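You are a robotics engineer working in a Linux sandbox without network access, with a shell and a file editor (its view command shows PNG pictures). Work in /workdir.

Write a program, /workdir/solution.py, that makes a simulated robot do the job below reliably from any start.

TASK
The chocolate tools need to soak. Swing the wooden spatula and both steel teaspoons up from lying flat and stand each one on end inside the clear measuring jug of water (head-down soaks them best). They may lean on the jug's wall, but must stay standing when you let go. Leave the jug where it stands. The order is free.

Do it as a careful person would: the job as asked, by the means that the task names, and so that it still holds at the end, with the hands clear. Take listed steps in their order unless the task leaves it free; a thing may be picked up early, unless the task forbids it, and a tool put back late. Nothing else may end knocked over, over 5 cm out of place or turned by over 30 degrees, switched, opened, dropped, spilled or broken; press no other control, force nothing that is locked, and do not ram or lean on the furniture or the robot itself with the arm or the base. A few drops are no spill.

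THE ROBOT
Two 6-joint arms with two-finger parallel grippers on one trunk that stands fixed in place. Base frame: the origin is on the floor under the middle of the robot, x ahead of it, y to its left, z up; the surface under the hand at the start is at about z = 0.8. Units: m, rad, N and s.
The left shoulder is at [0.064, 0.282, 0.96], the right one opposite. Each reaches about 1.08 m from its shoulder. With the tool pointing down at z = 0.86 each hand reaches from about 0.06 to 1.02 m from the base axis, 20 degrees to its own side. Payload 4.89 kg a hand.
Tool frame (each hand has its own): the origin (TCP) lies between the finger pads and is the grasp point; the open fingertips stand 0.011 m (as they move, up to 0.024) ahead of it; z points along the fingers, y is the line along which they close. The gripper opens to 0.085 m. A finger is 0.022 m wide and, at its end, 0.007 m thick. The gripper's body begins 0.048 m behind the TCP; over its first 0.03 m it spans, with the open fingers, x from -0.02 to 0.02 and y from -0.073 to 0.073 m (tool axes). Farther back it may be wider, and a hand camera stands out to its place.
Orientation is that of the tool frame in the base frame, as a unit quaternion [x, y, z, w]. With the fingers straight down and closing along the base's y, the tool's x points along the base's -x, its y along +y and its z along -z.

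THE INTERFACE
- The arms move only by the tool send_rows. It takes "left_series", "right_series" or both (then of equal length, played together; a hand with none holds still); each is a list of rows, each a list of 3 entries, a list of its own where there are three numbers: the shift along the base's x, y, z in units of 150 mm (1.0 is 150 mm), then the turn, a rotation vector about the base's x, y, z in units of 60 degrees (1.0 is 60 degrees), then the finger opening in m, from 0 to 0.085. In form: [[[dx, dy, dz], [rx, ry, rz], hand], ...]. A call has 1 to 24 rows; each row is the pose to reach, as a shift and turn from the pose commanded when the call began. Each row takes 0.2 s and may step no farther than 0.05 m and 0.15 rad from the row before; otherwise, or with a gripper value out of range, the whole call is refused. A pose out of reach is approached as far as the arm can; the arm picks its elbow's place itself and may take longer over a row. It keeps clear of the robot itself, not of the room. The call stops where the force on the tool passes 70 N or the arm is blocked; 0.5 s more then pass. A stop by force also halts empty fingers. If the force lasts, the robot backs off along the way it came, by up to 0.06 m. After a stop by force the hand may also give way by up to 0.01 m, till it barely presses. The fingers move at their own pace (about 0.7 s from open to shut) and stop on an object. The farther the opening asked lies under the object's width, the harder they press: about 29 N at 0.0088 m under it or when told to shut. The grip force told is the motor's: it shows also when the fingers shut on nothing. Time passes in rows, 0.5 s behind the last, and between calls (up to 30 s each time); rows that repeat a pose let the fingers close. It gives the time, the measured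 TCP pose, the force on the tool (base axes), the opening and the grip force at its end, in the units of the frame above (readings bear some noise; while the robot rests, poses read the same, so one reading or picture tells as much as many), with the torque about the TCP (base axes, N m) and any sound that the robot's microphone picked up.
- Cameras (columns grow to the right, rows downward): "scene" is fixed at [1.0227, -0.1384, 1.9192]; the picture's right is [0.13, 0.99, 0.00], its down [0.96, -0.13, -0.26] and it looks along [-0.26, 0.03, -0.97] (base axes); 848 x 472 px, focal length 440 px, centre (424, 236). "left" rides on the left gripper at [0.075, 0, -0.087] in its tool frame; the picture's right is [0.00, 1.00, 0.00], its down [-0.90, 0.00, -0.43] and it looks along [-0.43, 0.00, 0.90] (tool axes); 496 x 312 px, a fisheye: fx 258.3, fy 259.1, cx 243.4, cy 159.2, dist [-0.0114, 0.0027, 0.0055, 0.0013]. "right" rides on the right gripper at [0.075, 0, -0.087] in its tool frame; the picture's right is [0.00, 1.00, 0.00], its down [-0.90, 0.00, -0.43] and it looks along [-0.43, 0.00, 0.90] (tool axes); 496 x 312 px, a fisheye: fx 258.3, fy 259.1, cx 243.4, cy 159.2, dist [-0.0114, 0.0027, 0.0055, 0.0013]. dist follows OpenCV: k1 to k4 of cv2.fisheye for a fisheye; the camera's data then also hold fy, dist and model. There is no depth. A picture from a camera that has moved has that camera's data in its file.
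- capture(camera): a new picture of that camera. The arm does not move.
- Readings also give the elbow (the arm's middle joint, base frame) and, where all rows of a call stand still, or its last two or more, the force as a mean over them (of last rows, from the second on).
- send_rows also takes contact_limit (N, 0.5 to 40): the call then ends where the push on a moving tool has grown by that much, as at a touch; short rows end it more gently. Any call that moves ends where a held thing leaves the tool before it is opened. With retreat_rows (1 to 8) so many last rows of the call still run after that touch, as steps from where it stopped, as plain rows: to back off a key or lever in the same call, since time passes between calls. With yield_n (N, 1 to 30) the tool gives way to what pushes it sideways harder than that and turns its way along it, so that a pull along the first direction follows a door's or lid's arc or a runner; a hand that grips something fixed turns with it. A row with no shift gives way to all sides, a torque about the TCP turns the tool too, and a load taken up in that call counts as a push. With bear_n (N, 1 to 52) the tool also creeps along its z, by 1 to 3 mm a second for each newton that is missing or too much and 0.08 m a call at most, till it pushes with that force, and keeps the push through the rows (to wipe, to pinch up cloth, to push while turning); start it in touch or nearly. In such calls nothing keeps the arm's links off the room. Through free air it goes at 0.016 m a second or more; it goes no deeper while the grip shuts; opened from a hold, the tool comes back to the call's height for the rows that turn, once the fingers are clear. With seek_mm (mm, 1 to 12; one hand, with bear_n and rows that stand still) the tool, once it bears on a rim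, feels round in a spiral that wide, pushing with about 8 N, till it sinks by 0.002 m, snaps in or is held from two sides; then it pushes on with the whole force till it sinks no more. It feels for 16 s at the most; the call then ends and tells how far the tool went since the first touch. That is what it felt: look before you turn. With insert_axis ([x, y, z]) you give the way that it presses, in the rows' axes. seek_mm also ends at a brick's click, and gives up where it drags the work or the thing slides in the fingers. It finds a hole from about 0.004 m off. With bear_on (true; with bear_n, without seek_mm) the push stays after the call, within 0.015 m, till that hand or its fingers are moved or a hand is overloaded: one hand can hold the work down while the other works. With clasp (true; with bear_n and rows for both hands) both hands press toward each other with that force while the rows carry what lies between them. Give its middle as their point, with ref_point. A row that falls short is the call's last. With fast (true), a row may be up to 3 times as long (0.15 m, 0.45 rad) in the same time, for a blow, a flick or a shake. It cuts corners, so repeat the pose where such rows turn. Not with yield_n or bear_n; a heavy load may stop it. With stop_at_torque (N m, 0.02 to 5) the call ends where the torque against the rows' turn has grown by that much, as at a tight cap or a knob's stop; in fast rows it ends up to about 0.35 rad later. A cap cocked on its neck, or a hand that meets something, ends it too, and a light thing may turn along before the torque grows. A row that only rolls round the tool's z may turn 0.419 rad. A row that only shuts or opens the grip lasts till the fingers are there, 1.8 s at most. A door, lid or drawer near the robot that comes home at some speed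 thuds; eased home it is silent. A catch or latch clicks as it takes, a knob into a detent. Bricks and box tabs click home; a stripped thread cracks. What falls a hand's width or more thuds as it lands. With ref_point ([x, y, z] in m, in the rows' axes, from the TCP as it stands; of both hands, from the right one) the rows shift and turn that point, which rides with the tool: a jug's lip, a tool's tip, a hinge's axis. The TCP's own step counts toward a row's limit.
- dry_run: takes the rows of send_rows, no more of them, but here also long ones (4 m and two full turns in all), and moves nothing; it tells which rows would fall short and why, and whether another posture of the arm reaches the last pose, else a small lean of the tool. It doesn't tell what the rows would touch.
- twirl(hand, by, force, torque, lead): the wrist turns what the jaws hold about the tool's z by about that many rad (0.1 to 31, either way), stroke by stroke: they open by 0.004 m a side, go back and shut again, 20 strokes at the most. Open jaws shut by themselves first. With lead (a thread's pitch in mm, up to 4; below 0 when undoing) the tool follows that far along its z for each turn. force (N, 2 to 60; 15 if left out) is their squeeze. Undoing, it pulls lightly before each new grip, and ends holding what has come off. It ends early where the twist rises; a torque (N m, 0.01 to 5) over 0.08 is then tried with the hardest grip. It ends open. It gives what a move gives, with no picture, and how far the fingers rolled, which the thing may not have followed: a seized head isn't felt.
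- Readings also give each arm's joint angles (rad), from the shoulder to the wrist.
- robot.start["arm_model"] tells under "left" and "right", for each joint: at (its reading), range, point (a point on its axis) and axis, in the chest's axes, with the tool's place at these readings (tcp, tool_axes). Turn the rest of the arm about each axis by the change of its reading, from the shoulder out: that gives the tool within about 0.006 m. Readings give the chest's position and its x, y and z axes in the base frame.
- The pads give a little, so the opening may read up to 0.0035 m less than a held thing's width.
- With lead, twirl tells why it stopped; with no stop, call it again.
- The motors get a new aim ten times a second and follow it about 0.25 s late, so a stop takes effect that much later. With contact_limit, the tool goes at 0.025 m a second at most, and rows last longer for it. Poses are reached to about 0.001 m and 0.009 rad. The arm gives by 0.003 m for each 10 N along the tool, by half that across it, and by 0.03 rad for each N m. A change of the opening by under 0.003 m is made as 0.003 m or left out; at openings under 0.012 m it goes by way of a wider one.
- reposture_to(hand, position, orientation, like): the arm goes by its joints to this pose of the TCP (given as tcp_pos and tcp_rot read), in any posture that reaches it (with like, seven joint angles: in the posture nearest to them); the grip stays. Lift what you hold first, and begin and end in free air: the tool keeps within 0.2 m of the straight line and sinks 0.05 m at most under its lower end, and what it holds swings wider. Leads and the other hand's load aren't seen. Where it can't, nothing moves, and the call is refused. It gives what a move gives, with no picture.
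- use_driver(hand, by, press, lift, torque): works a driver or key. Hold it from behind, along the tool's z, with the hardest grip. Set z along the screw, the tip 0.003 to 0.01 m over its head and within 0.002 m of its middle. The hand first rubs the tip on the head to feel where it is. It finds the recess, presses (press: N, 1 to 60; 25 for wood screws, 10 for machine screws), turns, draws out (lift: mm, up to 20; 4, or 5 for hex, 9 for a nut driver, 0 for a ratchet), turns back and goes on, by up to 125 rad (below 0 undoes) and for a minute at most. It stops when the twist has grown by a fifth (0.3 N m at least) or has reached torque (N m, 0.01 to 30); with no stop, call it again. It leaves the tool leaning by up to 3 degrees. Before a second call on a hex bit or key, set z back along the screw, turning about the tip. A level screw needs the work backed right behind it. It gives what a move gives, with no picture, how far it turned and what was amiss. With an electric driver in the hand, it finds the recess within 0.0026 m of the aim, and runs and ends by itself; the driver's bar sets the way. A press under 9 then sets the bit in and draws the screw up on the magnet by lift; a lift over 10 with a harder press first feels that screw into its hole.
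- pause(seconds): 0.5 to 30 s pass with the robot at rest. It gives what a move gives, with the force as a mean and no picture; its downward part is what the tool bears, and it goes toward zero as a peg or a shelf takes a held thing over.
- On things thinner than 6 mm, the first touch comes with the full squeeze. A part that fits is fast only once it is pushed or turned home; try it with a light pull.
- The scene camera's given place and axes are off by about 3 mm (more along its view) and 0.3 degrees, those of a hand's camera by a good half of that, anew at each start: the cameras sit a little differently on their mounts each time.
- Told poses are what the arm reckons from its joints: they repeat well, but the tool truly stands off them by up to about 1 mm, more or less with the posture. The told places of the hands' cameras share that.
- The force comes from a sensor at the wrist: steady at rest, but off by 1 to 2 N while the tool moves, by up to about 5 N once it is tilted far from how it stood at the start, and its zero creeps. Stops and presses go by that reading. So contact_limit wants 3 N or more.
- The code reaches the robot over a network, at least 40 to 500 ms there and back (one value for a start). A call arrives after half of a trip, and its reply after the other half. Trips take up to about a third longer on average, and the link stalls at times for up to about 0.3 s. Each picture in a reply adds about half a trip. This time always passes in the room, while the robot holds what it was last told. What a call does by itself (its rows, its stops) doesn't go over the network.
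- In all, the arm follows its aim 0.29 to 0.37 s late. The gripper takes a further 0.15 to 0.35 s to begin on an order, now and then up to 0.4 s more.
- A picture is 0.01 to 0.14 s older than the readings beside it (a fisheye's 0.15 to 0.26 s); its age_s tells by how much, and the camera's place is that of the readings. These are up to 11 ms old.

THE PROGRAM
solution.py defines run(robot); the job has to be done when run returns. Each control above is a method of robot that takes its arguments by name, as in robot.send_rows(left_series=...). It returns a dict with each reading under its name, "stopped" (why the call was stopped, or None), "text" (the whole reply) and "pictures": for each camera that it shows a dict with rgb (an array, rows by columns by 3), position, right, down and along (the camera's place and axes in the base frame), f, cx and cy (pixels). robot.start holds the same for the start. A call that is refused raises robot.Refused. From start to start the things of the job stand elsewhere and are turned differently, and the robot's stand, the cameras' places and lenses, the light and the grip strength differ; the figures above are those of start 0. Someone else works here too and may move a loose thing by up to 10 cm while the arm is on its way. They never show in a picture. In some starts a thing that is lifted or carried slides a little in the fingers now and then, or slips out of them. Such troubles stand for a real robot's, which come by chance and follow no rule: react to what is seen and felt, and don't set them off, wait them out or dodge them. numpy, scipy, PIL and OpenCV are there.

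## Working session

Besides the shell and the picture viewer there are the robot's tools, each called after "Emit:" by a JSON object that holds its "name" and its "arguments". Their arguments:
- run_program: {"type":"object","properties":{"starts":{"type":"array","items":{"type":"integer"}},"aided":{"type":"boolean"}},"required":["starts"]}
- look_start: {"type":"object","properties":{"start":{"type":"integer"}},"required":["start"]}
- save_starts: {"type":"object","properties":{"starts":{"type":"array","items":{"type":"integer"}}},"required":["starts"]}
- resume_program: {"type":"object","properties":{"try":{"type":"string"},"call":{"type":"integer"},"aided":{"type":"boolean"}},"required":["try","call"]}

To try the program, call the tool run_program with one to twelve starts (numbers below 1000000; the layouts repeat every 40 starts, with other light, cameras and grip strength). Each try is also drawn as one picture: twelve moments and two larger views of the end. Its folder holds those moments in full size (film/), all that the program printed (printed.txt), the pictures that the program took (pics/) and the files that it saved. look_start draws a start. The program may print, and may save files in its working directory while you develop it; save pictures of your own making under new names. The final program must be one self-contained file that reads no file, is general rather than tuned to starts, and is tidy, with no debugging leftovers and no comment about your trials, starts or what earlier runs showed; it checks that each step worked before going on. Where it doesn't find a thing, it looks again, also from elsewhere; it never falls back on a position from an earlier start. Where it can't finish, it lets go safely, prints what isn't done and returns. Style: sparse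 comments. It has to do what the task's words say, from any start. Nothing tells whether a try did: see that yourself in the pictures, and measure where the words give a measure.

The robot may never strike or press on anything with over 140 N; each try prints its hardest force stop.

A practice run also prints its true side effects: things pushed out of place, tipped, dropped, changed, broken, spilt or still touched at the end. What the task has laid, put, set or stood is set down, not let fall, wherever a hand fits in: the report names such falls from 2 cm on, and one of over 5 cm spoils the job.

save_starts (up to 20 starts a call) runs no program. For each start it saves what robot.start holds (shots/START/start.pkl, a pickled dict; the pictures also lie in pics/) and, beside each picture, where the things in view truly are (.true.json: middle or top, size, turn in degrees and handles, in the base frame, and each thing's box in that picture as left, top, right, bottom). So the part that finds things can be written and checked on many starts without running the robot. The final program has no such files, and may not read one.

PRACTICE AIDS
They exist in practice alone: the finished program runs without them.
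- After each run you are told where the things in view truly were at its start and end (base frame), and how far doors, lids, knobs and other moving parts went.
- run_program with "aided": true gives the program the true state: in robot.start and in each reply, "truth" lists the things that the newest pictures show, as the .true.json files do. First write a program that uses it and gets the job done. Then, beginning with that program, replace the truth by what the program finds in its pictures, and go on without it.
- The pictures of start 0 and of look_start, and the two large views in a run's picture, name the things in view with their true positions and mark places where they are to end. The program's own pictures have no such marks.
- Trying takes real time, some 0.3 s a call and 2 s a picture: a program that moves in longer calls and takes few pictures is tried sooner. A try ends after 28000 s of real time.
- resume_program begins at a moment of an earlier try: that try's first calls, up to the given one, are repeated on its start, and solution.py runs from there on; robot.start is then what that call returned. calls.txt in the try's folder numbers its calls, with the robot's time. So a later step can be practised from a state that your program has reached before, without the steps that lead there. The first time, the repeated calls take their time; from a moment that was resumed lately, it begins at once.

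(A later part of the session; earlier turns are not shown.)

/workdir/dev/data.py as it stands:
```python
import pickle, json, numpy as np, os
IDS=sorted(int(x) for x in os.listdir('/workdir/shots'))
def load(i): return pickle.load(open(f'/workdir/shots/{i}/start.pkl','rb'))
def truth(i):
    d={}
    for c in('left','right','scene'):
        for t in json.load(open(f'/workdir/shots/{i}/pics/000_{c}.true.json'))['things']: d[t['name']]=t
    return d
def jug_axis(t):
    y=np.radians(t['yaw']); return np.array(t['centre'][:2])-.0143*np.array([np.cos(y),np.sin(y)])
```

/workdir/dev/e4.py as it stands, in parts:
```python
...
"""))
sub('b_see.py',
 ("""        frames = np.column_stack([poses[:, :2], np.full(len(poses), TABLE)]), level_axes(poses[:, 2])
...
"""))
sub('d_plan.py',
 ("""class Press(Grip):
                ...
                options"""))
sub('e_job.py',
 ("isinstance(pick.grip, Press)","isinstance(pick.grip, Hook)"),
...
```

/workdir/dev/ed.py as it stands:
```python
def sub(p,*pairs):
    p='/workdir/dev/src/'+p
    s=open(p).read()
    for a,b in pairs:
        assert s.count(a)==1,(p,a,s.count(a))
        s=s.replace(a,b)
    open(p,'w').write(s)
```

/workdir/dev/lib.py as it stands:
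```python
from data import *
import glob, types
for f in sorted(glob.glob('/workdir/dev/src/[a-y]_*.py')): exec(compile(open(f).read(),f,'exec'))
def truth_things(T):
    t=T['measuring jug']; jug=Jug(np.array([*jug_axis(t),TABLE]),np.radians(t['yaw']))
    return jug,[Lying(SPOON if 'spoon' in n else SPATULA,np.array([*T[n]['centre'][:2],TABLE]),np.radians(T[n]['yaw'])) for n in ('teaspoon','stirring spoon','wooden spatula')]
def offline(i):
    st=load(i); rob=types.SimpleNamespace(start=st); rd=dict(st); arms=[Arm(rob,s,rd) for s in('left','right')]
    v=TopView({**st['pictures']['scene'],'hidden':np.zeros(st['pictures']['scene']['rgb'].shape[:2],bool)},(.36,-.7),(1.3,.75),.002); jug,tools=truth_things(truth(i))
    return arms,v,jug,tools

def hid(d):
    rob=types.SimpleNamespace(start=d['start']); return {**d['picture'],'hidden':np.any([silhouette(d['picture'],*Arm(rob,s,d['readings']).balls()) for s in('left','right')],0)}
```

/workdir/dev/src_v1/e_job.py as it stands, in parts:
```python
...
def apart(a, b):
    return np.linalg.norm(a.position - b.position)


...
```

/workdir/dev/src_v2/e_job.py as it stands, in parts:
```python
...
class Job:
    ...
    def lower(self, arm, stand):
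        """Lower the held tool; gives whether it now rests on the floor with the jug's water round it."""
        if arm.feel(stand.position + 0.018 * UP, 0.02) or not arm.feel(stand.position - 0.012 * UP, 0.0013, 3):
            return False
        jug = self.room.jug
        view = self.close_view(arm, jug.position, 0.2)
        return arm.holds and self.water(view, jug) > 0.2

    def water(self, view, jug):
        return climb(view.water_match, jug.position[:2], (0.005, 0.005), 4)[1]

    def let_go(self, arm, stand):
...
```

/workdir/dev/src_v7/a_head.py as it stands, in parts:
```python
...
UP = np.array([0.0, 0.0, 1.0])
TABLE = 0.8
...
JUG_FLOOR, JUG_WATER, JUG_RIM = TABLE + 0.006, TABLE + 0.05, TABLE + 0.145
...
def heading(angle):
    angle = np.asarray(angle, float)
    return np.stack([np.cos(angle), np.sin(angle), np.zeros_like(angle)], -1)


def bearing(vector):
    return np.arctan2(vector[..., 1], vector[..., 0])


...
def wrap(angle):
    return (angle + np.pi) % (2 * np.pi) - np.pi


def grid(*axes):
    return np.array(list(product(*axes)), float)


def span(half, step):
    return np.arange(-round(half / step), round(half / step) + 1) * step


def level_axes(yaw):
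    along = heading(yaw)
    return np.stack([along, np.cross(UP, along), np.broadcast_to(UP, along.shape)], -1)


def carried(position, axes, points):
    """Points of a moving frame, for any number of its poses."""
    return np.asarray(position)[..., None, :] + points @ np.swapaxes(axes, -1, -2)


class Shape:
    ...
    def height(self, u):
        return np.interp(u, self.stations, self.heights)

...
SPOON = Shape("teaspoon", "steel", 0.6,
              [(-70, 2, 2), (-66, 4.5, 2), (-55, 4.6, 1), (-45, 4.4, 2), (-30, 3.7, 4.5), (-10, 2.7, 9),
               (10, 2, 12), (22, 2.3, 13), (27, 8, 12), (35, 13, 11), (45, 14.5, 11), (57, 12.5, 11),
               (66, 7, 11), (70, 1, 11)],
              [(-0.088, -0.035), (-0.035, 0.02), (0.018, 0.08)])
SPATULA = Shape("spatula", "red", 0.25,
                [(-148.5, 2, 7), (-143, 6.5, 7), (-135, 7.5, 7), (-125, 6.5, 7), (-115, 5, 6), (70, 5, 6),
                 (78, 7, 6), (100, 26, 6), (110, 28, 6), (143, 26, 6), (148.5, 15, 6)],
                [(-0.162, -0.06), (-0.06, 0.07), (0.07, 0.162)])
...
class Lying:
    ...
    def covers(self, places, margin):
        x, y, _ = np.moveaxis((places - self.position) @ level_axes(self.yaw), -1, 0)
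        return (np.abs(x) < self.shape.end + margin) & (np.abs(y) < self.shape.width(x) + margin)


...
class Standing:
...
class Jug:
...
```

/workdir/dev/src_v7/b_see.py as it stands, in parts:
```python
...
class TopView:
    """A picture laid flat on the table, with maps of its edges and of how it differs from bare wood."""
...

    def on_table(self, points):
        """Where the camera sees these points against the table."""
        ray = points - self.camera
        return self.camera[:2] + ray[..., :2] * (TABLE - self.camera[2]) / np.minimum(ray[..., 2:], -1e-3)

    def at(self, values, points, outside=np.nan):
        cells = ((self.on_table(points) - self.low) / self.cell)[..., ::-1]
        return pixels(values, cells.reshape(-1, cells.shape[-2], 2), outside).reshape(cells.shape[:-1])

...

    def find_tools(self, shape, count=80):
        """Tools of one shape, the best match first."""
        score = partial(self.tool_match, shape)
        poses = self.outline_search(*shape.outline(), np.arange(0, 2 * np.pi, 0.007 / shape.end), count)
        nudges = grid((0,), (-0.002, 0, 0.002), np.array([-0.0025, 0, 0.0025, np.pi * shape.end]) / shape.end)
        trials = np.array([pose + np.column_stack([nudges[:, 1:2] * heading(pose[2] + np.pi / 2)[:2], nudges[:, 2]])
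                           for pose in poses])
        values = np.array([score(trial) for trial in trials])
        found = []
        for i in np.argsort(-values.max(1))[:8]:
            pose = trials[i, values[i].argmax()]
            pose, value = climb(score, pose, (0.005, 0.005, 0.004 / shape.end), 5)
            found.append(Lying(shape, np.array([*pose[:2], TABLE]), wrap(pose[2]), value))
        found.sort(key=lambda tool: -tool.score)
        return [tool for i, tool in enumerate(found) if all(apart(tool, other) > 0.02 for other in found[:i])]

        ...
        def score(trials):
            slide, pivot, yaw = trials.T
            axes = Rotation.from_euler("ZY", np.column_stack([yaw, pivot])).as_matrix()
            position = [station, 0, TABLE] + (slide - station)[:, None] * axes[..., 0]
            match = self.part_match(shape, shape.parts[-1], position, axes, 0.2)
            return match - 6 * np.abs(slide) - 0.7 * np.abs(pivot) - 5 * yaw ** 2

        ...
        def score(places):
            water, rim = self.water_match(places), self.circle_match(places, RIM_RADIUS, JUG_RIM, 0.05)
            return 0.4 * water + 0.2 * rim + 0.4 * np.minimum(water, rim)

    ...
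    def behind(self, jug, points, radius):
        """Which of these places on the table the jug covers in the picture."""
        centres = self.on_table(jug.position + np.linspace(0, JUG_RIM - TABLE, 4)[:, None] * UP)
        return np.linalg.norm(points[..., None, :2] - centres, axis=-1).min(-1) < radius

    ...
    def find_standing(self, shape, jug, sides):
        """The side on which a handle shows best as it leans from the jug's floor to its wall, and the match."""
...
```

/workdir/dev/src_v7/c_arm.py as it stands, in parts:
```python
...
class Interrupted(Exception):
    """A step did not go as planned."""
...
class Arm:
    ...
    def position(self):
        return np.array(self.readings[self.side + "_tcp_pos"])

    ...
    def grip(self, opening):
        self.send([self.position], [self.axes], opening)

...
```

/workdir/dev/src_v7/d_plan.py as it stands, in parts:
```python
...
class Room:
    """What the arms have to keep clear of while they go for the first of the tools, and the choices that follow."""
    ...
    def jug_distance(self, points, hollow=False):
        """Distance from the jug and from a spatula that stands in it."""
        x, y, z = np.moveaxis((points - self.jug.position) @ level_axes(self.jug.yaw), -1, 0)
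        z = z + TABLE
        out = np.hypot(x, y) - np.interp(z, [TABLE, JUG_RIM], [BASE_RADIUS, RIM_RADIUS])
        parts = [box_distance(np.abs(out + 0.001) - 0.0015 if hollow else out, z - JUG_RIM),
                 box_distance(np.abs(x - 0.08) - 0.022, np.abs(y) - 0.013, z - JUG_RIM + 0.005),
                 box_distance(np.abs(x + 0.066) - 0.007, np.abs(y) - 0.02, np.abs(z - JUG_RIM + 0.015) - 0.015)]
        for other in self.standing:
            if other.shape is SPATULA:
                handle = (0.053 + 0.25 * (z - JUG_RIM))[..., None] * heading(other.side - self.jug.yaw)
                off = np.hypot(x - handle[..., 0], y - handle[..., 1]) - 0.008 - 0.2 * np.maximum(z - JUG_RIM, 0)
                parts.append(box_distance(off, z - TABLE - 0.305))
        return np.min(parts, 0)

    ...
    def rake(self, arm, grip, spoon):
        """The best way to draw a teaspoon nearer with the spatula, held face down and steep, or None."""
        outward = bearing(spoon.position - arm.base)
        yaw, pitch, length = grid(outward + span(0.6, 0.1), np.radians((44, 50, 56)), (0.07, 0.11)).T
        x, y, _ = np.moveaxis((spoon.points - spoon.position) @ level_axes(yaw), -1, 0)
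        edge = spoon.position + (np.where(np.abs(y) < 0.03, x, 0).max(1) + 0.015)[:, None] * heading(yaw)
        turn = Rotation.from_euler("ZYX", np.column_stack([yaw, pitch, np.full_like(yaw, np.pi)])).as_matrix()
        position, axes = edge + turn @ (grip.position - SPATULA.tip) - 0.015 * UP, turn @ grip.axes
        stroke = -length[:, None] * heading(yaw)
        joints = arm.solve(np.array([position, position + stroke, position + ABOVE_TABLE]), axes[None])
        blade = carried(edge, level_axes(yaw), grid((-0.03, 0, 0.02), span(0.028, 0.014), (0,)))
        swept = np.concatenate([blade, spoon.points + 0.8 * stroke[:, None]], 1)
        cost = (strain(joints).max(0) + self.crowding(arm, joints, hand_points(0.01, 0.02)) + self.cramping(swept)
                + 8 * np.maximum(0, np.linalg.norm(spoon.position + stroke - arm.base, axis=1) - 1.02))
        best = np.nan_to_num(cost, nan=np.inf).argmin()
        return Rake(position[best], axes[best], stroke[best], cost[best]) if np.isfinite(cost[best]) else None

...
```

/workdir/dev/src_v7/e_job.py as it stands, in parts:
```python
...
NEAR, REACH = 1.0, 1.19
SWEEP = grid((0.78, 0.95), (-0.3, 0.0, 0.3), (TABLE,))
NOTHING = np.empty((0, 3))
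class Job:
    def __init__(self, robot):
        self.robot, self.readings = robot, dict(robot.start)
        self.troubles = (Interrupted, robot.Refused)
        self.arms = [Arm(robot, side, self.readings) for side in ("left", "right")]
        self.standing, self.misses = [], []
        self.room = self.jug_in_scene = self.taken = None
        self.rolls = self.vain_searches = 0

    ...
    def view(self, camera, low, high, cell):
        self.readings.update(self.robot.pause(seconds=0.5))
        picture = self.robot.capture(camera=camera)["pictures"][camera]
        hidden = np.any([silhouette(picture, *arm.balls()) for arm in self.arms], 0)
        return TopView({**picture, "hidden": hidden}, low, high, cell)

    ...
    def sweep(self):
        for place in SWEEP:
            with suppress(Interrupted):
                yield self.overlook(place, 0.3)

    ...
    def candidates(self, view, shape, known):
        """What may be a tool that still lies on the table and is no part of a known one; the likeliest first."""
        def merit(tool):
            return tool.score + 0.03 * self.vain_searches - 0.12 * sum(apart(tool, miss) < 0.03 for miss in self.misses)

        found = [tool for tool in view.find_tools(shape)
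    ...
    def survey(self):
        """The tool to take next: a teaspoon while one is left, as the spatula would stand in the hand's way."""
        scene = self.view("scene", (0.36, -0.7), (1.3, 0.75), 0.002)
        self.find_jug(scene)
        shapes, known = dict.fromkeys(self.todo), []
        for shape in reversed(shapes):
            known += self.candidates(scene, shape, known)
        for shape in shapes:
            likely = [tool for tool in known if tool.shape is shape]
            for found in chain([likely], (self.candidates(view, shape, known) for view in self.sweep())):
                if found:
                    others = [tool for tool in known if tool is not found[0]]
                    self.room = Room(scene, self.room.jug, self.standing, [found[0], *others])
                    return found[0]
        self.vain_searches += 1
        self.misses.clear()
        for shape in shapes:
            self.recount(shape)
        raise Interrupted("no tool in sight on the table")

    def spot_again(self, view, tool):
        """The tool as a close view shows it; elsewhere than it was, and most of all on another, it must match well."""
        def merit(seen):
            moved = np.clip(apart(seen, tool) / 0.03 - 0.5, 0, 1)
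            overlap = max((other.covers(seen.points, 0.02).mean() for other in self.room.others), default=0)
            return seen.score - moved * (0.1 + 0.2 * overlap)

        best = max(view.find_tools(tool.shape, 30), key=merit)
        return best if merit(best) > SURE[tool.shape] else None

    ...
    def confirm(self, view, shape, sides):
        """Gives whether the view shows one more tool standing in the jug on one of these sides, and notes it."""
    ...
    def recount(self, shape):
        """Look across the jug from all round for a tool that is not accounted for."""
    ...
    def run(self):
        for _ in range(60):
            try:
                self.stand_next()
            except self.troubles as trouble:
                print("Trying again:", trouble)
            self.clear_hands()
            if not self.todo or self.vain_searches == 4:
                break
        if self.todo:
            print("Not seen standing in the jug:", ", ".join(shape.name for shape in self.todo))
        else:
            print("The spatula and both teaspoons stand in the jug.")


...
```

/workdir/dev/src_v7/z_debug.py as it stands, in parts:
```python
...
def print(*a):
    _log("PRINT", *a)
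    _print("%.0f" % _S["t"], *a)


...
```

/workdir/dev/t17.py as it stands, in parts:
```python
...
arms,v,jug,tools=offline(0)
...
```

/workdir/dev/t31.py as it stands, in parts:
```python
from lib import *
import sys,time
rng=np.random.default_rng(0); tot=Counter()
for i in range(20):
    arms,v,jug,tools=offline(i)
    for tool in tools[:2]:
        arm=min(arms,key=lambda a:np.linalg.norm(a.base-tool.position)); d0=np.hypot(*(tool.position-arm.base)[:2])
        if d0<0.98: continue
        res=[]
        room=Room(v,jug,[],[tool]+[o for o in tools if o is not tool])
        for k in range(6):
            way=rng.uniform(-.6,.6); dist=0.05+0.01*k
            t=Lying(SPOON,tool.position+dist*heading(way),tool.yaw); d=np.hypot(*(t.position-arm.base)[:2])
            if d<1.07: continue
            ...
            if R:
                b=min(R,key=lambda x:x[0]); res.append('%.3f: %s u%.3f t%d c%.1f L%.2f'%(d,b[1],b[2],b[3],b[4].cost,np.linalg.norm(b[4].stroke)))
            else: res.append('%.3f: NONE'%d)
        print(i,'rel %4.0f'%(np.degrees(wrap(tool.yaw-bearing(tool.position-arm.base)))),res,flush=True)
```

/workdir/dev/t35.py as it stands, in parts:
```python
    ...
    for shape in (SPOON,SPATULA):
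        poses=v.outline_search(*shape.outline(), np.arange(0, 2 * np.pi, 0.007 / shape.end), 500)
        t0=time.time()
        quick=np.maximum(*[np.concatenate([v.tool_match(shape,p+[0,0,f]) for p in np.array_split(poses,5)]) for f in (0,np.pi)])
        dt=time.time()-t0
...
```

```bash
cd /workdir/dev; python --version; python - <<'E'
from ed import sub
sub('b_see.py',
('''    def find_tools(self, shape, count=80):
''','''    def find_tools(self, shape):
'''),
('''np.arange(0, 2 * np.pi, 0.007 / shape.end), count)
''','''np.arange(0, 2 * np.pi, 0.007 / shape.end), 500)
        poses = poses[np.argsort(-np.maximum(score(poses), score(poses + [0, 0, np.pi])))[:30]]
'''),
('''    def on_table(self, points):
        """Where the camera sees these points against the table."""
        ray = points - self.camera
        return self.camera[:2] + ray[..., :2] * (TABLE - self.camera[2]) / np.minimum(ray[..., 2:], -1e-3)
''','''    def on_table(self, points, level=TABLE):
        """Where the camera sees these points against the table, or against a plane above it."""
        ray = points - self.camera
        return self.camera[:2] + ray[..., :2] * (level - self.camera[2]) / np.minimum(ray[..., 2:], -1e-3)
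'''))
sub('e_job.py',
('SWEEP = grid((0.78, 0.95), (-0.3, 0.0, 0.3), (TABLE,))','SWEEP = grid((0.75, 0.92), (-0.3, 0.0, 0.3), (TABLE,))'),
('''        self.standing, self.misses = [], []
''','''        self.standing, self.misses, self.vain_searches = [], [], []
'''),
('self.rolls = self.vain_searches = 0','self.rolls = 0'),
('''        for place in SWEEP:
''','''        """Views of the whole table, from other places at each search so that the fingers hide other parts."""
        for place in SWEEP + 0.06 * heading(2 * len(self.vain_searches)):
'''),
('''            return tool.score + 0.03 * self.vain_searches - 0.12 * sum(apart(tool, miss) < 0.03 for miss in self.misses)
''','''            misses = sum(apart(tool, miss) < 0.03 for miss in self.misses)
            return tool.score + 0.03 * self.vain_searches.count(shape) - 0.12 * misses
'''),
('''        """The tool to take next: a teaspoon while one is left, as the spatula would stand in the hand's way."""
''','''        """The tool to take next: the teaspoons come first, as the spatula would stand in the hand's way."""
'''),
('''        shapes, known = dict.fromkeys(self.todo), []
        for shape in reversed(shapes):
            known += self.candidates(scene, shape, known)
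        for shape in shapes:
            likely = [tool for tool in known if tool.shape is shape]
            for found in chain([likely], (self.candidates(view, shape, known) for view in self.sweep())):
                if found:
                    others = [tool for tool in known if tool is not found[0]]
                    self.room = Room(scene, self.room.jug, self.standing, [found[0], *others])
                    return found[0]
        self.vain_searches += 1
        self.misses.clear()
        for shape in shapes:
            self.recount(shape)
        raise Interrupted("no tool in sight on the table")
''','''        known = []
        for shape in reversed(dict.fromkeys(self.todo)):
            known += self.candidates(scene, shape, known)
        shape = min(self.todo, key=lambda shape: self.vain_searches.count(shape) + (shape is SPATULA))
        likely = [tool for tool in known if tool.shape is shape]
        for found in chain([likely], (self.candidates(view, shape, known) for view in self.sweep())):
            if found:
                others = [tool for tool in known if tool is not found[0]]
                self.room = Room(scene, self.room.jug, self.standing, [found[0], *others])
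                return found[0]
        self.vain_searches.append(shape)
        self.misses.clear()
        self.recount(shape)
        raise Interrupted(f"no {shape.name} in sight on the table")
'''),
('view.find_tools(tool.shape, 30)','view.find_tools(tool.shape)'),
('''        for other in self.standing:
            sides = sides[np.abs(wrap(sides - other.side)) >= 0.6 * other.seen]
        side, match = view.find_standing(shape, self.room.jug, sides) if len(sides) else (0, 0)
''','''        jug = self.room.jug
        for other in self.standing:
            top = jug.position + other.shape.end * (2 * UP + 0.6 * heading(other.side))
            for taken in (other.side, bearing(view.on_table(top, JUG_RIM) - jug.position[:2])):
                sides = sides[np.abs(wrap(sides - taken)) >= 0.6 * other.seen]
        side, match = view.find_standing(shape, jug, sides) if len(sides) else (0, 0)
'''),
('self.vain_searches == 4','len(self.vain_searches) == 4'))
sub('d_plan.py',
('''grid(outward + span(0.6, 0.1), np.radians((44, 50, 56)), (0.07, 0.11)).T''','''grid(outward + span(0.7, 0.1), np.radians((44, 50, 56, 62)), (0.07, 0.1, 0.13)).T'''),
('- 0.015 * UP, turn @ grip.axes','- 0.01 * UP, turn @ grip.axes'),
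('''        swept = np.concatenate([blade, spoon.points + 0.8 * stroke[:, None]], 1)
''','''        swept = np.concatenate([blade, spoon.points + 0.7 * stroke[:, None]], 1)
'''),
('''                + 8 * np.maximum(0, np.linalg.norm(spoon.position + stroke - arm.base, axis=1) - 1.02))
''','''                + 10 * np.maximum(0, np.linalg.norm(spoon.position + 0.7 * stroke - arm.base, axis=1) - 0.98))
        # A flat blade wedges what it meets, and rides over the thin end of the handle.
        cost += 2 * np.cos(pitch) + 8 * np.maximum(0, -np.cos(yaw - spoon.yaw) - 0.75)
'''))
E
sed -i "s/L%.2f'%(d,b\[1\],b\[2\],b\[3\],b\[4\].cost,np.linalg.norm(b\[4\].stroke))/L%.2f rel%.0f p%.0f'%(d,b[1],b[2],b[3],b[4].cost,np.linalg.norm(b[4].stroke),np.degrees(wrap(t.yaw-bearing(-b[4].stroke))),np.degrees(np.arcsin(-b[4].axes[2,2]))+90-b[3])/" t31.py; OMP_NUM_THREADS=1 python t31.py
cat > t37.py <<'E'
from lib import *
import pickle
d=pickle.load(open('../runs/026_start176/c029.pkl','rb')); jug=Jug(np.array([.716,-.158,.8]),0)
v=TopView(hid(d),jug.position-.22,jug.position+.22,.001)
for sh,side in ((SPOON,0.126),(SPATULA,2.221)):
    top = jug.position + sh.end * (2 * UP + 0.6 * heading(side))
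    print(side,bearing(v.on_table(top, JUG_RIM) - jug.position[:2]))
j=types.SimpleNamespace(room=types.SimpleNamespace(jug=jug),standing=[Standing(SPOON,.126,True),Standing(SPATULA,2.221,True)])
f=TopView.find_standing
def g(*a):
    r=f(*a); print(r,a[-1].min(),a[-1].max()); return r
TopView.find_standing=g
print(Job.confirm(j,v,SPOON,bearing(jug.position - v.camera) + span(1.0, 0.02)))
E
OMP_NUM_THREADS=1 python t37.py
```

```text
Python 3.13.15
0 rel   -6 ['1.086: r u-0.040 t48 c1.3 L0.13 rel-6 p62', '1.089: r u-0.040 t56 c1.6 L0.13 rel-5 p56', '1.088: r u-0.040 t56 c1.5 L0.13 rel-27 p56', '1.094: r u-0.040 t56 c1.7 L0.13 rel-26 p56', '1.124: r u-0.040 t56 c2.2 L0.13 rel-13 p50', '1.132: r u-0.065 t56 c2.2 L0.13 rel-19 p50']
0 rel -133 ['1.076: l u-0.040 t48 c2.0 L0.13 rel-131 p62']
1 rel -111 ['1.091: l u-0.040 t48 c1.3 L0.13 rel-118 p62', '1.108: l u-0.040 t48 c1.7 L0.13 rel-104 p62', '1.113: l u-0.040 t48 c1.5 L0.13 rel-112 p62', '1.130: l u-0.040 t48 c1.7 L0.13 rel-116 p62', '1.123: l u-0.040 t48 c1.6 L0.13 rel-113 p62', '1.147: l u-0.040 t56 c2.2 L0.13 rel-112 p56']
2 rel  -88 ['1.081: r u-0.040 t48 c1.3 L0.13 rel-94 p62', '1.090: r u-0.040 t48 c1.4 L0.13 rel-93 p62']
3 rel  -48 ['1.074: r u-0.040 t48 c1.6 L0.10 rel-88 p62', '1.080: r u-0.040 t48 c1.6 L0.10 rel-81 p62', '1.091: r u-0.040 t48 c1.8 L0.13 rel-83 p56', '1.101: r u-0.040 t48 c1.9 L0.13 rel-84 p56', '1.114: r u-0.040 t48 c2.0 L0.13 rel-76 p56', '1.124: r u-0.040 t56 c2.1 L0.13 rel-76 p50']
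6 rel   -3 ['1.086: r u-0.040 t48 c1.4 L0.13 rel-14 p56', '1.094: r u-0.040 t56 c1.5 L0.13 rel-13 p56', '1.095: r u-0.040 t56 c1.5 L0.13 rel-12 p56']
8 rel  159 ['1.079: r u-0.040 t48 c1.6 L0.13 rel135 p62', '1.088: r u-0.040 t48 c1.5 L0.13 rel138 p62', '1.102: r u-0.040 t48 c1.6 L0.13 rel137 p62', '1.105: r u-0.040 t56 c1.9 L0.10 rel139 p56']
8 rel   49 ['1.089: l u-0.040 t48 c1.2 L0.13 rel48 p62', '1.102: l u-0.040 t48 c1.4 L0.13 rel43 p62', '1.112: l u-0.040 t48 c1.6 L0.13 rel48 p62', '1.102: l u-0.040 t48 c1.6 L0.10 rel40 p62', '1.132: l u-0.040 t56 c2.0 L0.13 rel43 p50', '1.134: l u-0.040 t56 c1.9 L0.13 rel52 p56']
9 rel -170 ['1.074: l u-0.040 t48 c1.8 L0.07 rel-137 p62', '1.098: l u-0.040 t56 c2.6 L0.13 rel-135 p56', '1.085: l u-0.040 t56 c2.4 L0.07 rel-138 p56', '1.115: l u-0.065 t56 c3.0 L0.13 rel-140 p50']
10 rel  -76 ['1.074: r u-0.040 t56 c1.5 L0.13 rel-91 p62', '1.076: r u-0.040 t56 c1.5 L0.13 rel-85 p62', '1.096: r u-0.040 t48 c1.7 L0.10 rel-91 p62', '1.110: r u-0.040 t48 c2.0 L0.13 rel-99 p62', '1.104: r u-0.040 t48 c1.9 L0.13 rel-90 p62', '1.099: r u-0.040 t48 c1.8 L0.13 rel-83 p62']
12 rel  -69 ['1.088: r u-0.040 t48 c1.2 L0.13 rel-74 p62']
12 rel   15 ['1.087: l u-0.040 t48 c1.3 L0.13 rel20 p62', '1.094: l u-0.040 t48 c1.5 L0.13 rel27 p62', '1.102: l u-0.040 t56 c1.6 L0.13 rel19 p56', '1.094: l u-0.040 t56 c1.5 L0.13 rel6 p56']
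13 rel -170 ['1.108: r u-0.090 t56 c2.7 L0.07 rel-135 p56', '1.115: r u-0.090 t56 c3.2 L0.07 rel-143 p56', '1.129: r u-0.065 t56 c4.1 L0.13 rel-175 p50', '1.138: r u-0.065 t56 c4.5 L0.13 rel-175 p50', '1.149: r u-0.090 t56 c4.6 L0.13 rel-176 p50', '1.150: r u-0.090 t56 c4.7 L0.13 rel176 p44']
16 rel -156 ['1.107: l u-0.040 t56 c1.7 L0.13 rel-135 p56', '1.131: l u-0.065 t56 c2.1 L0.13 rel-133 p50', '1.131: l u-0.065 t56 c2.1 L0.13 rel-135 p50', '1.150: l u-0.065 t56 c2.5 L0.13 rel-140 p50', '1.158: l u-0.090 t56 c2.5 L0.13 rel-140 p50', '1.154: l u-0.090 t56 c2.5 L0.13 rel-136 p50']
17 rel   16 ['1.085: l u-0.040 t48 c1.2 L0.13 rel23 p62', '1.086: l u-0.040 t48 c1.6 L0.13 rel13 p62']
19 rel  159 ['1.087: r u-0.040 t48 c2.2 L0.13 rel135 p62', '1.096: r u-0.040 t48 c2.3 L0.13 rel135 p62', '1.084: r u-0.040 t48 c1.8 L0.13 rel139 p62', '1.118: r u-0.040 t56 c2.6 L0.13 rel141 p56', '1.125: r u-0.040 t56 c2.5 L0.13 rel135 p50', '1.136: r u-0.040 t56 c2.8 L0.13 rel135 p50']
0.126 0.17864956357754652
2.221 2.94389705154117
(np.float64(-2.269189841985485), np.float64(0.7486834540268535)) -2.249589841985485 -0.48958984198548516
True
```

```bash
cd /workdir/dev; python - <<'E'
from ed import sub
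sub('b_see.py',
('''    def on_table(self, points, level=TABLE):
        """Where the camera sees these points against the table, or against a plane above it."""
        ray = points - self.camera
        return self.camera[:2] + ray[..., :2] * (level - self.camera[2]) / np.minimum(ray[..., 2:], -1e-3)
''','''    def on_table(self, points):
        """Where the camera sees these points against the table."""
        ray = points - self.camera
        return self.camera[:2] + ray[..., :2] * (TABLE - self.camera[2]) / np.minimum(ray[..., 2:], -1e-3)
'''))
sub('e_job.py',
('''        jug = self.room.jug
        for other in self.standing:
            top = jug.position + other.shape.end * (2 * UP + 0.6 * heading(other.side))
            for taken in (other.side, bearing(view.on_table(top, JUG_RIM) - jug.position[:2])):
                sides = sides[np.abs(wrap(sides - taken)) >= 0.6 * other.seen]
        side, match = view.find_standing(shape, jug, sides) if len(sides) else (0, 0)
''','''        for other in self.standing:
            sides = sides[np.abs(wrap(sides - other.side)) >= 0.6 * other.seen]
        side, match = view.find_standing(shape, self.room.jug, sides) if len(sides) else (0, 0)
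'''),
('''        self.misses.clear()
        self.recount(shape)
''','''        self.misses.clear()
        if self.taken and self.taken[0].shape is shape:
            self.recount(shape)
'''))
E
cat > t38.py <<'E'
from lib import *
import pickle,sys,time
rows=[]
for i in IDS[int(sys.argv[1])::2]:
    arms,v,jug,tools=offline(i)
    job=types.SimpleNamespace(misses=[],vain_searches=[SPOON,SPATULA]*9,room=types.SimpleNamespace(jug=jug),todo=[SPOON]*8+[SPATULA]*8,nearest=lambda p:min(arms,key=lambda a:np.linalg.norm(a.base-p)))
    for shape in (SPATULA,SPOON):
        t0=time.time(); f=Job.candidates(job,v,shape,tools[2:] if shape is SPOON else []); dt=time.time()-t0
        ts=[t for t in tools if t.shape is shape]
        bad=[j for j in f if min(apart(j,t) for t in ts)>.04]+[Lying(shape,np.zeros(3),0,0)]
        for t in ts:
            g=[j for j in f if apart(j,t)<.025]
            rows.append((i,shape is SPOON,g[0].score if g else 0,bad[0].score,abs(np.degrees(wrap(g[0].yaw-t.yaw))) if g else 0,dt,*bad[0].position[:2]))
pickle.dump(rows,open(f'r{sys.argv[1]}.pkl','wb'))
E
export OMP_NUM_THREADS=1 OPENBLAS_NUM_THREADS=1; python t38.py 0 & python t38.py 1; wait; python - <<'E'
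import pickle,numpy as np
np.set_printoptions(precision=2,suppress=True,linewidth=150)
r=np.array(pickle.load(open('r0.pkl','rb'))+pickle.load(open('r1.pkl','rb')),float)
for s in (1,0):
    x=r[r[:,1]==s]; print(len(x),np.percentile(x[:,2:6],[0,3,50,97,100],axis=0)); print(x[np.argsort(x[:,2])[:8]]); print(x[np.argsort(-x[:,3])[:12:1+s]])
E
```

```text
240 [[0.51 0.38 0.   2.25]
 [0.63 0.41 0.02 2.27]
 [0.79 0.5  0.45 3.03]
 [0.87 0.6  1.43 4.01]
 [0.89 0.65 1.94 4.14]]
[[222.     1.     0.51   0.56   0.08   3.38   1.11   0.43]
 [222.     1.     0.57   0.56   0.19   3.38   1.11   0.43]
 [  3.     1.     0.57   0.65   0.34   2.67   1.22   0.63]
 [265.     1.     0.61   0.41   0.04   3.23   0.36  -0.1 ]
 [ 89.     1.     0.61   0.5    1.72   2.47   0.5    0.16]
 [ 88.     1.     0.62   0.49   0.26   2.47   1.26   0.26]
 [225.     1.     0.63   0.5    0.13   3.89   0.47   0.14]
 [ 48.     1.     0.63   0.48   1.38   2.77   0.48   0.14]]
[[266.     1.     0.8    0.65   0.66   3.93   1.11   0.45]
 [  3.     1.     0.69   0.65   0.29   2.67   1.22   0.63]
 [129.     1.     0.82   0.61   0.49   3.19   1.22   0.52]
 [221.     1.     0.79   0.6    0.6    3.49   0.52  -0.61]
 [ 16.     1.     0.8    0.6    0.17   3.68   1.21   0.52]
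 [219.     1.     0.75   0.6    0.92   3.96   1.23   0.36]]
120 [[0.44 0.29 0.   1.73]
 [0.5  0.31 0.04 1.75]
 [0.68 0.4  0.37 2.31]
 [0.8  0.49 1.56 3.09]
 [0.83 0.52 3.15 3.45]]
[[ 57.     0.     0.44   0.41   0.88   1.87   1.16   0.42]
 [ 89.     0.     0.46   0.33   0.7    1.89   0.94   0.54]
 [ 80.     0.     0.49   0.42   0.98   1.96   1.24  -0.23]
 [ 83.     0.     0.49   0.34   2.1    2.02   0.59   0.49]
 [ 86.     0.     0.51   0.34   0.85   1.95   0.51   0.01]
 [134.     0.     0.56   0.52   0.31   2.72   1.22  -0.52]
 [214.     0.     0.57   0.36   0.61   2.14   1.23   0.31]
 [126.     0.     0.57   0.31   0.1    1.77   1.3   -0.23]]
[[134.     0.     0.56   0.52   0.31   2.72   1.22  -0.52]
 [267.     0.     0.7    0.49   0.38   2.42   0.37  -0.46]
 [ 55.     0.     0.73   0.49   0.76   1.9    1.1    0.41]
 [  0.     0.     0.6    0.49   0.26   2.77   1.15   0.42]
 [ 51.     0.     0.66   0.49   0.65   2.76   1.27  -0.51]
 [  4.     0.     0.72   0.47   0.25   2.74   1.23  -0.46]
 [203.     0.     0.66   0.47   0.67   1.96   1.14   0.45]
 [211.     0.     0.74   0.47   0.34   1.99   1.15   0.36]
 [223.     0.     0.77   0.46   0.64   2.26   1.15   0.4 ]
 [219.     0.     0.73   0.46   0.69   3.1    1.15   0.4 ]
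 [ 85.     0.     0.76   0.46   0.08   1.9    1.2    0.42]
 [ 59.     0.     0.76   0.46   0.62   1.9    1.15   0.41]]
```

```bash
cd /workdir/dev; grep -v "  rows" ../runs/026_start173/log.txt | awk '$1>622 && $1<660' | grep -v PIC | cut -c1-200; cat > t39.py <<'E'
from lib import *
tiles=[]
for i,x,y in ((266,1.11,.45),(3,1.22,.63),(129,1.22,.52),(221,.52,-.61),(16,1.21,.52),(219,1.23,.36),(222,1.11,.43),(134,1.22,-.52)):
    st=load(i); p=st['pictures']['scene']; c=np.array([x,y,.8])
    v=TopView({**p,'hidden':np.zeros(p['rgb'].shape[:2],bool)},c-.11,c+.11,.001); tiles.append(v.rgb[:220,:220])
cv2.imwrite('z.png',cv2.resize(np.vstack([np.hstack(tiles[:4]),np.hstack(tiles[4:])]),None,fx=1.3,fy=1.3)[...,::-1])
E
OMP_NUM_THREADS=1 python t39.py
```

```text
 628.7 FIND_JUG jug(0.641 -0.194 y312 s0.61) 0.1s
 628.7 FIND_TOOLS [teaspoon(1.100 -0.277 y-162 s0.69), teaspoon(1.219 0.513 y-179 s0.54), teaspoon(1.230 0.314 y3 s0.52), teaspoon(1.158 0.381 y100 s0.49)] 4.0s
 628.7 SURVEY teaspoon(1.219 0.513 y-179 s0.54) 6.2s
 637.8 FIND_TOOLS [teaspoon(1.219 0.520 y-173 s0.52), teaspoon(1.251 0.521 y-3 s0.47), teaspoon(1.155 0.385 y99 s0.47), teaspoon(1.153 0.452 y95 s0.40)] 2.3s
 637.8 SPOT_AGAIN teaspoon(1.219 0.520 y-173 s0.52) 2.3s
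 637.8 PRINT Trying again: no teaspoon within reach at [1.22 0.51 0.8 ]
 644.6 FIND_JUG jug(0.641 -0.194 y312 s0.62) 0.1s
 644.6 FIND_TOOLS [teaspoon(1.100 -0.277 y-162 s0.68), teaspoon(1.219 0.513 y-179 s0.54), teaspoon(1.229 0.315 y4 s0.54), teaspoon(1.157 0.386 y100 s0.49)] 3.3s
 644.6 SURVEY teaspoon(1.229 0.315 y4 s0.54) 5.5s
 644.6 PLAN [None, None] 1.6s
 644.6 PRINT Trying again: no teaspoon to take hold of at [1.23 0.31 0.8 ]
 651.2 FIND_JUG jug(0.641 -0.194 y312 s0.62) 0.1s
 651.2 FIND_TOOLS [teaspoon(1.100 -0.276 y-162 s0.68), teaspoon(1.219 0.513 y-179 s0.54), teaspoon(1.230 0.314 y2 s0.52), teaspoon(1.157 0.387 y100 s0.50)] 4.2s
 659.6 FIND_TOOLS [teaspoon(1.076 -0.245 y-117 s0.36), teaspoon(1.081 -0.122 y-177 s0.35), teaspoon(0.989 -0.127 y2 s0.33), teaspoon(1.059 -0.035 y-125 s0.32)] 3.2s
```

View /workdir/dev/z.png

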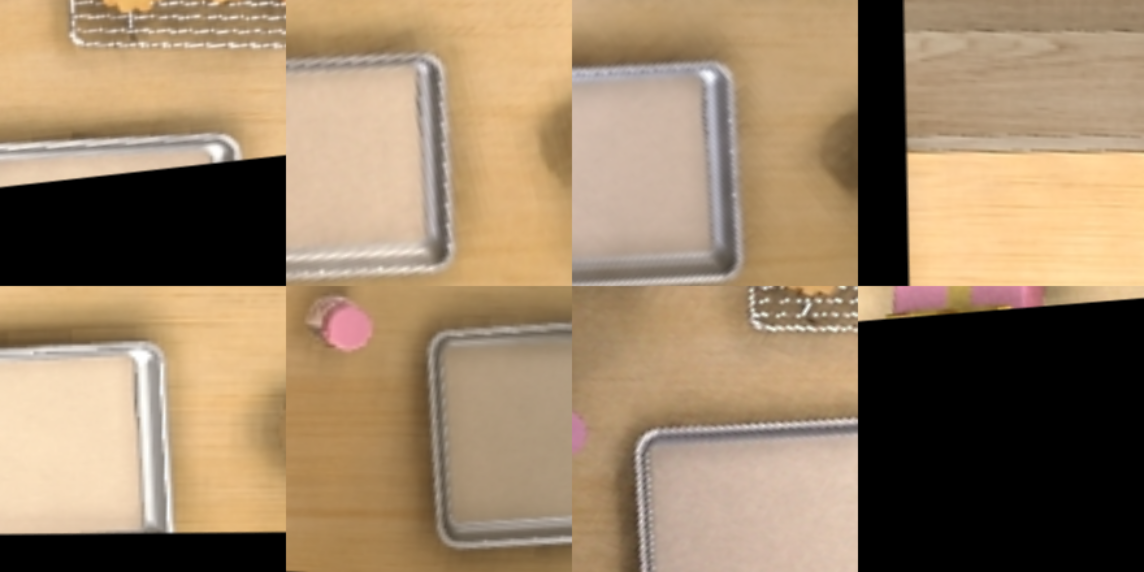

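```bash
cd /workdir/dev; cat > t40.py <<'E'
from lib import *
import pickle,sys,glob,time
part=int(sys.argv[1]); out=[]
def crop(v,t):
    u,w=np.meshgrid(np.arange(-.13,.1301,.002),np.arange(-.04,.0401,.001),indexing='ij')
    pts=carried(t.position,level_axes(t.yaw),np.stack([u,w,SPOON.height(u)],-1).reshape(-1,3)).reshape(*u.shape,3)
    c,s=(v.at(f.astype(np.float32),pts,0) for f in v.edges); C,S=np.cos(2*t.yaw),np.sin(2*t.yaw)
    return dict(steel=v.at(v.maps['steel'],pts).astype(np.float16),busy=v.at(v.busy,pts).astype(np.float16),ec=(c*C+s*S).astype(np.float16),es=(s*C-c*S).astype(np.float16),
        rgb=np.stack([v.at(v.rgb[...,k].astype(np.float32),pts,0) for k in range(3)],-1).astype(np.uint8))
def add(v,name,kind,spoons,spat,jug):
    for t in v.find_tools(SPOON):
        d=min([apart(t,s) for s in spoons]+[1])
        good=any(apart(t,s)<.02 and abs(wrap(t.yaw-s.yaw))<.3 for s in spoons)
        if not good and (t.score<.42 or d<.06 or v.behind(jug,t.position,.055) or any(s.covers(t.points,.015).mean()>.8 for s in spat)): continue
        out.append(dict(name=name,kind=kind,good=good,score=t.score,pos=t.position,yaw=t.yaw,**crop(v,t)))
for i in IDS[part::2]:
    arms,v,jug,tools=offline(i); add(v,str(i),'scene',tools[:2],tools[2:],jug)
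files=sorted(glob.glob('../runs/0[12]*/c*.pkl')); rng=np.random.default_rng(0); rng.shuffle(files); n=0; t0=time.time()
for f in files[part::2]:
    d=pickle.load(open(f,'rb')); tag=d['tag'].split('/')[-1]
    if d['camera']=='scene' or tag not in('hover_over','overlook') or len(d['truth'])<4: continue
    T=d['truth']; L={k:Lying(SPOON if k in 'LR' else SPATULA,np.array([*T[k]['centre'][:2],TABLE]),np.radians(T[k]['yaw'])) for k in 'LRW' if T[k]['centre'][2]<.82}
    p=d['picture']; c=np.array(p['position']); a=np.array(p['along']); mid=c+a*(TABLE-c[2])/min(a[2],-.5)
    try: v=TopView(hid(d),mid-.27,mid+.27,.001)
    except Exception as e: continue
    add(v,f[8:],tag,[L[k] for k in 'LR' if k in L],[L[k] for k in 'W' if k in L],Jug(np.array([*jug_axis(T['J']),TABLE]),0)); n+=1
    if time.time()-t0>900: break
print(n); pickle.dump(out,open(f'cand{part}.pkl','wb'))
E
export OMP_NUM_THREADS=1 OPENBLAS_NUM_THREADS=1; python t40.py 0 & python t40.py 1; wait
```

```text
Still running in the background as job /tmp/bash_jobs.1000/8b21bbeebbe3 (pid 9537).
```

```bash
cd /workdir/dev; cat /tmp/bash_jobs.1000/8b21bbeebbe3/std*; cat > t41.py <<'E'
import pickle,numpy as np,cv2
D=pickle.load(open('cand0.pkl','rb'))+pickle.load(open('cand1.pkl','rb'))
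for kind in('scene','hover_over','overlook'):
    g=np.array([d['score'] for d in D if d['kind']==kind and d['good']]); b=np.array([d['score'] for d in D if d['kind']==kind and not d['good']])
    print(kind,len(g),np.percentile(g,[0,2,5,10,50]).round(2),len(b),np.sort(b)[::-1][:12].round(2))
rows=[]
for hand in(False,True):
  for good in(True,False):
    x=sorted([d for d in D if (d['kind']!='scene')==hand and d['good']==good],key=lambda d:d['score']*(1 if good else -1))
    if good and hand: x=[d for d in x if np.isfinite(d['steel'][30:100,35:45]).mean()>.9]
    t=[]
    for d in x[:18]:
        im=cv2.resize(d['rgb'],(81,262)).copy(); cv2.putText(im,'%.2f'%d['score'],(2,12),0,.45,(0,0,255),1); t.append(im)
    rows.append(np.hstack(t+[t[0]*0]*(18-len(t))))
cv2.imwrite('z.png',np.vstack(rows)[...,::-1])
E
python t41.py
```

```text
339
337
scene 240 [0.51 0.62 0.67 0.69 0.79] 345 [0.65 0.65 0.61 0.6  0.6  0.6  0.6  0.59 0.58 0.58 0.57 0.57]
hover_over 415 [0.37 0.5  0.58 0.63 0.76] 218 [0.56 0.55 0.54 0.54 0.54 0.53 0.53 0.53 0.53 0.52 0.52 0.52]
overlook 56 [0.38 0.41 0.52 0.52 0.63] 68 [0.58 0.53 0.52 0.51 0.51 0.48 0.48 0.48 0.48 0.48 0.48 0.48]
```

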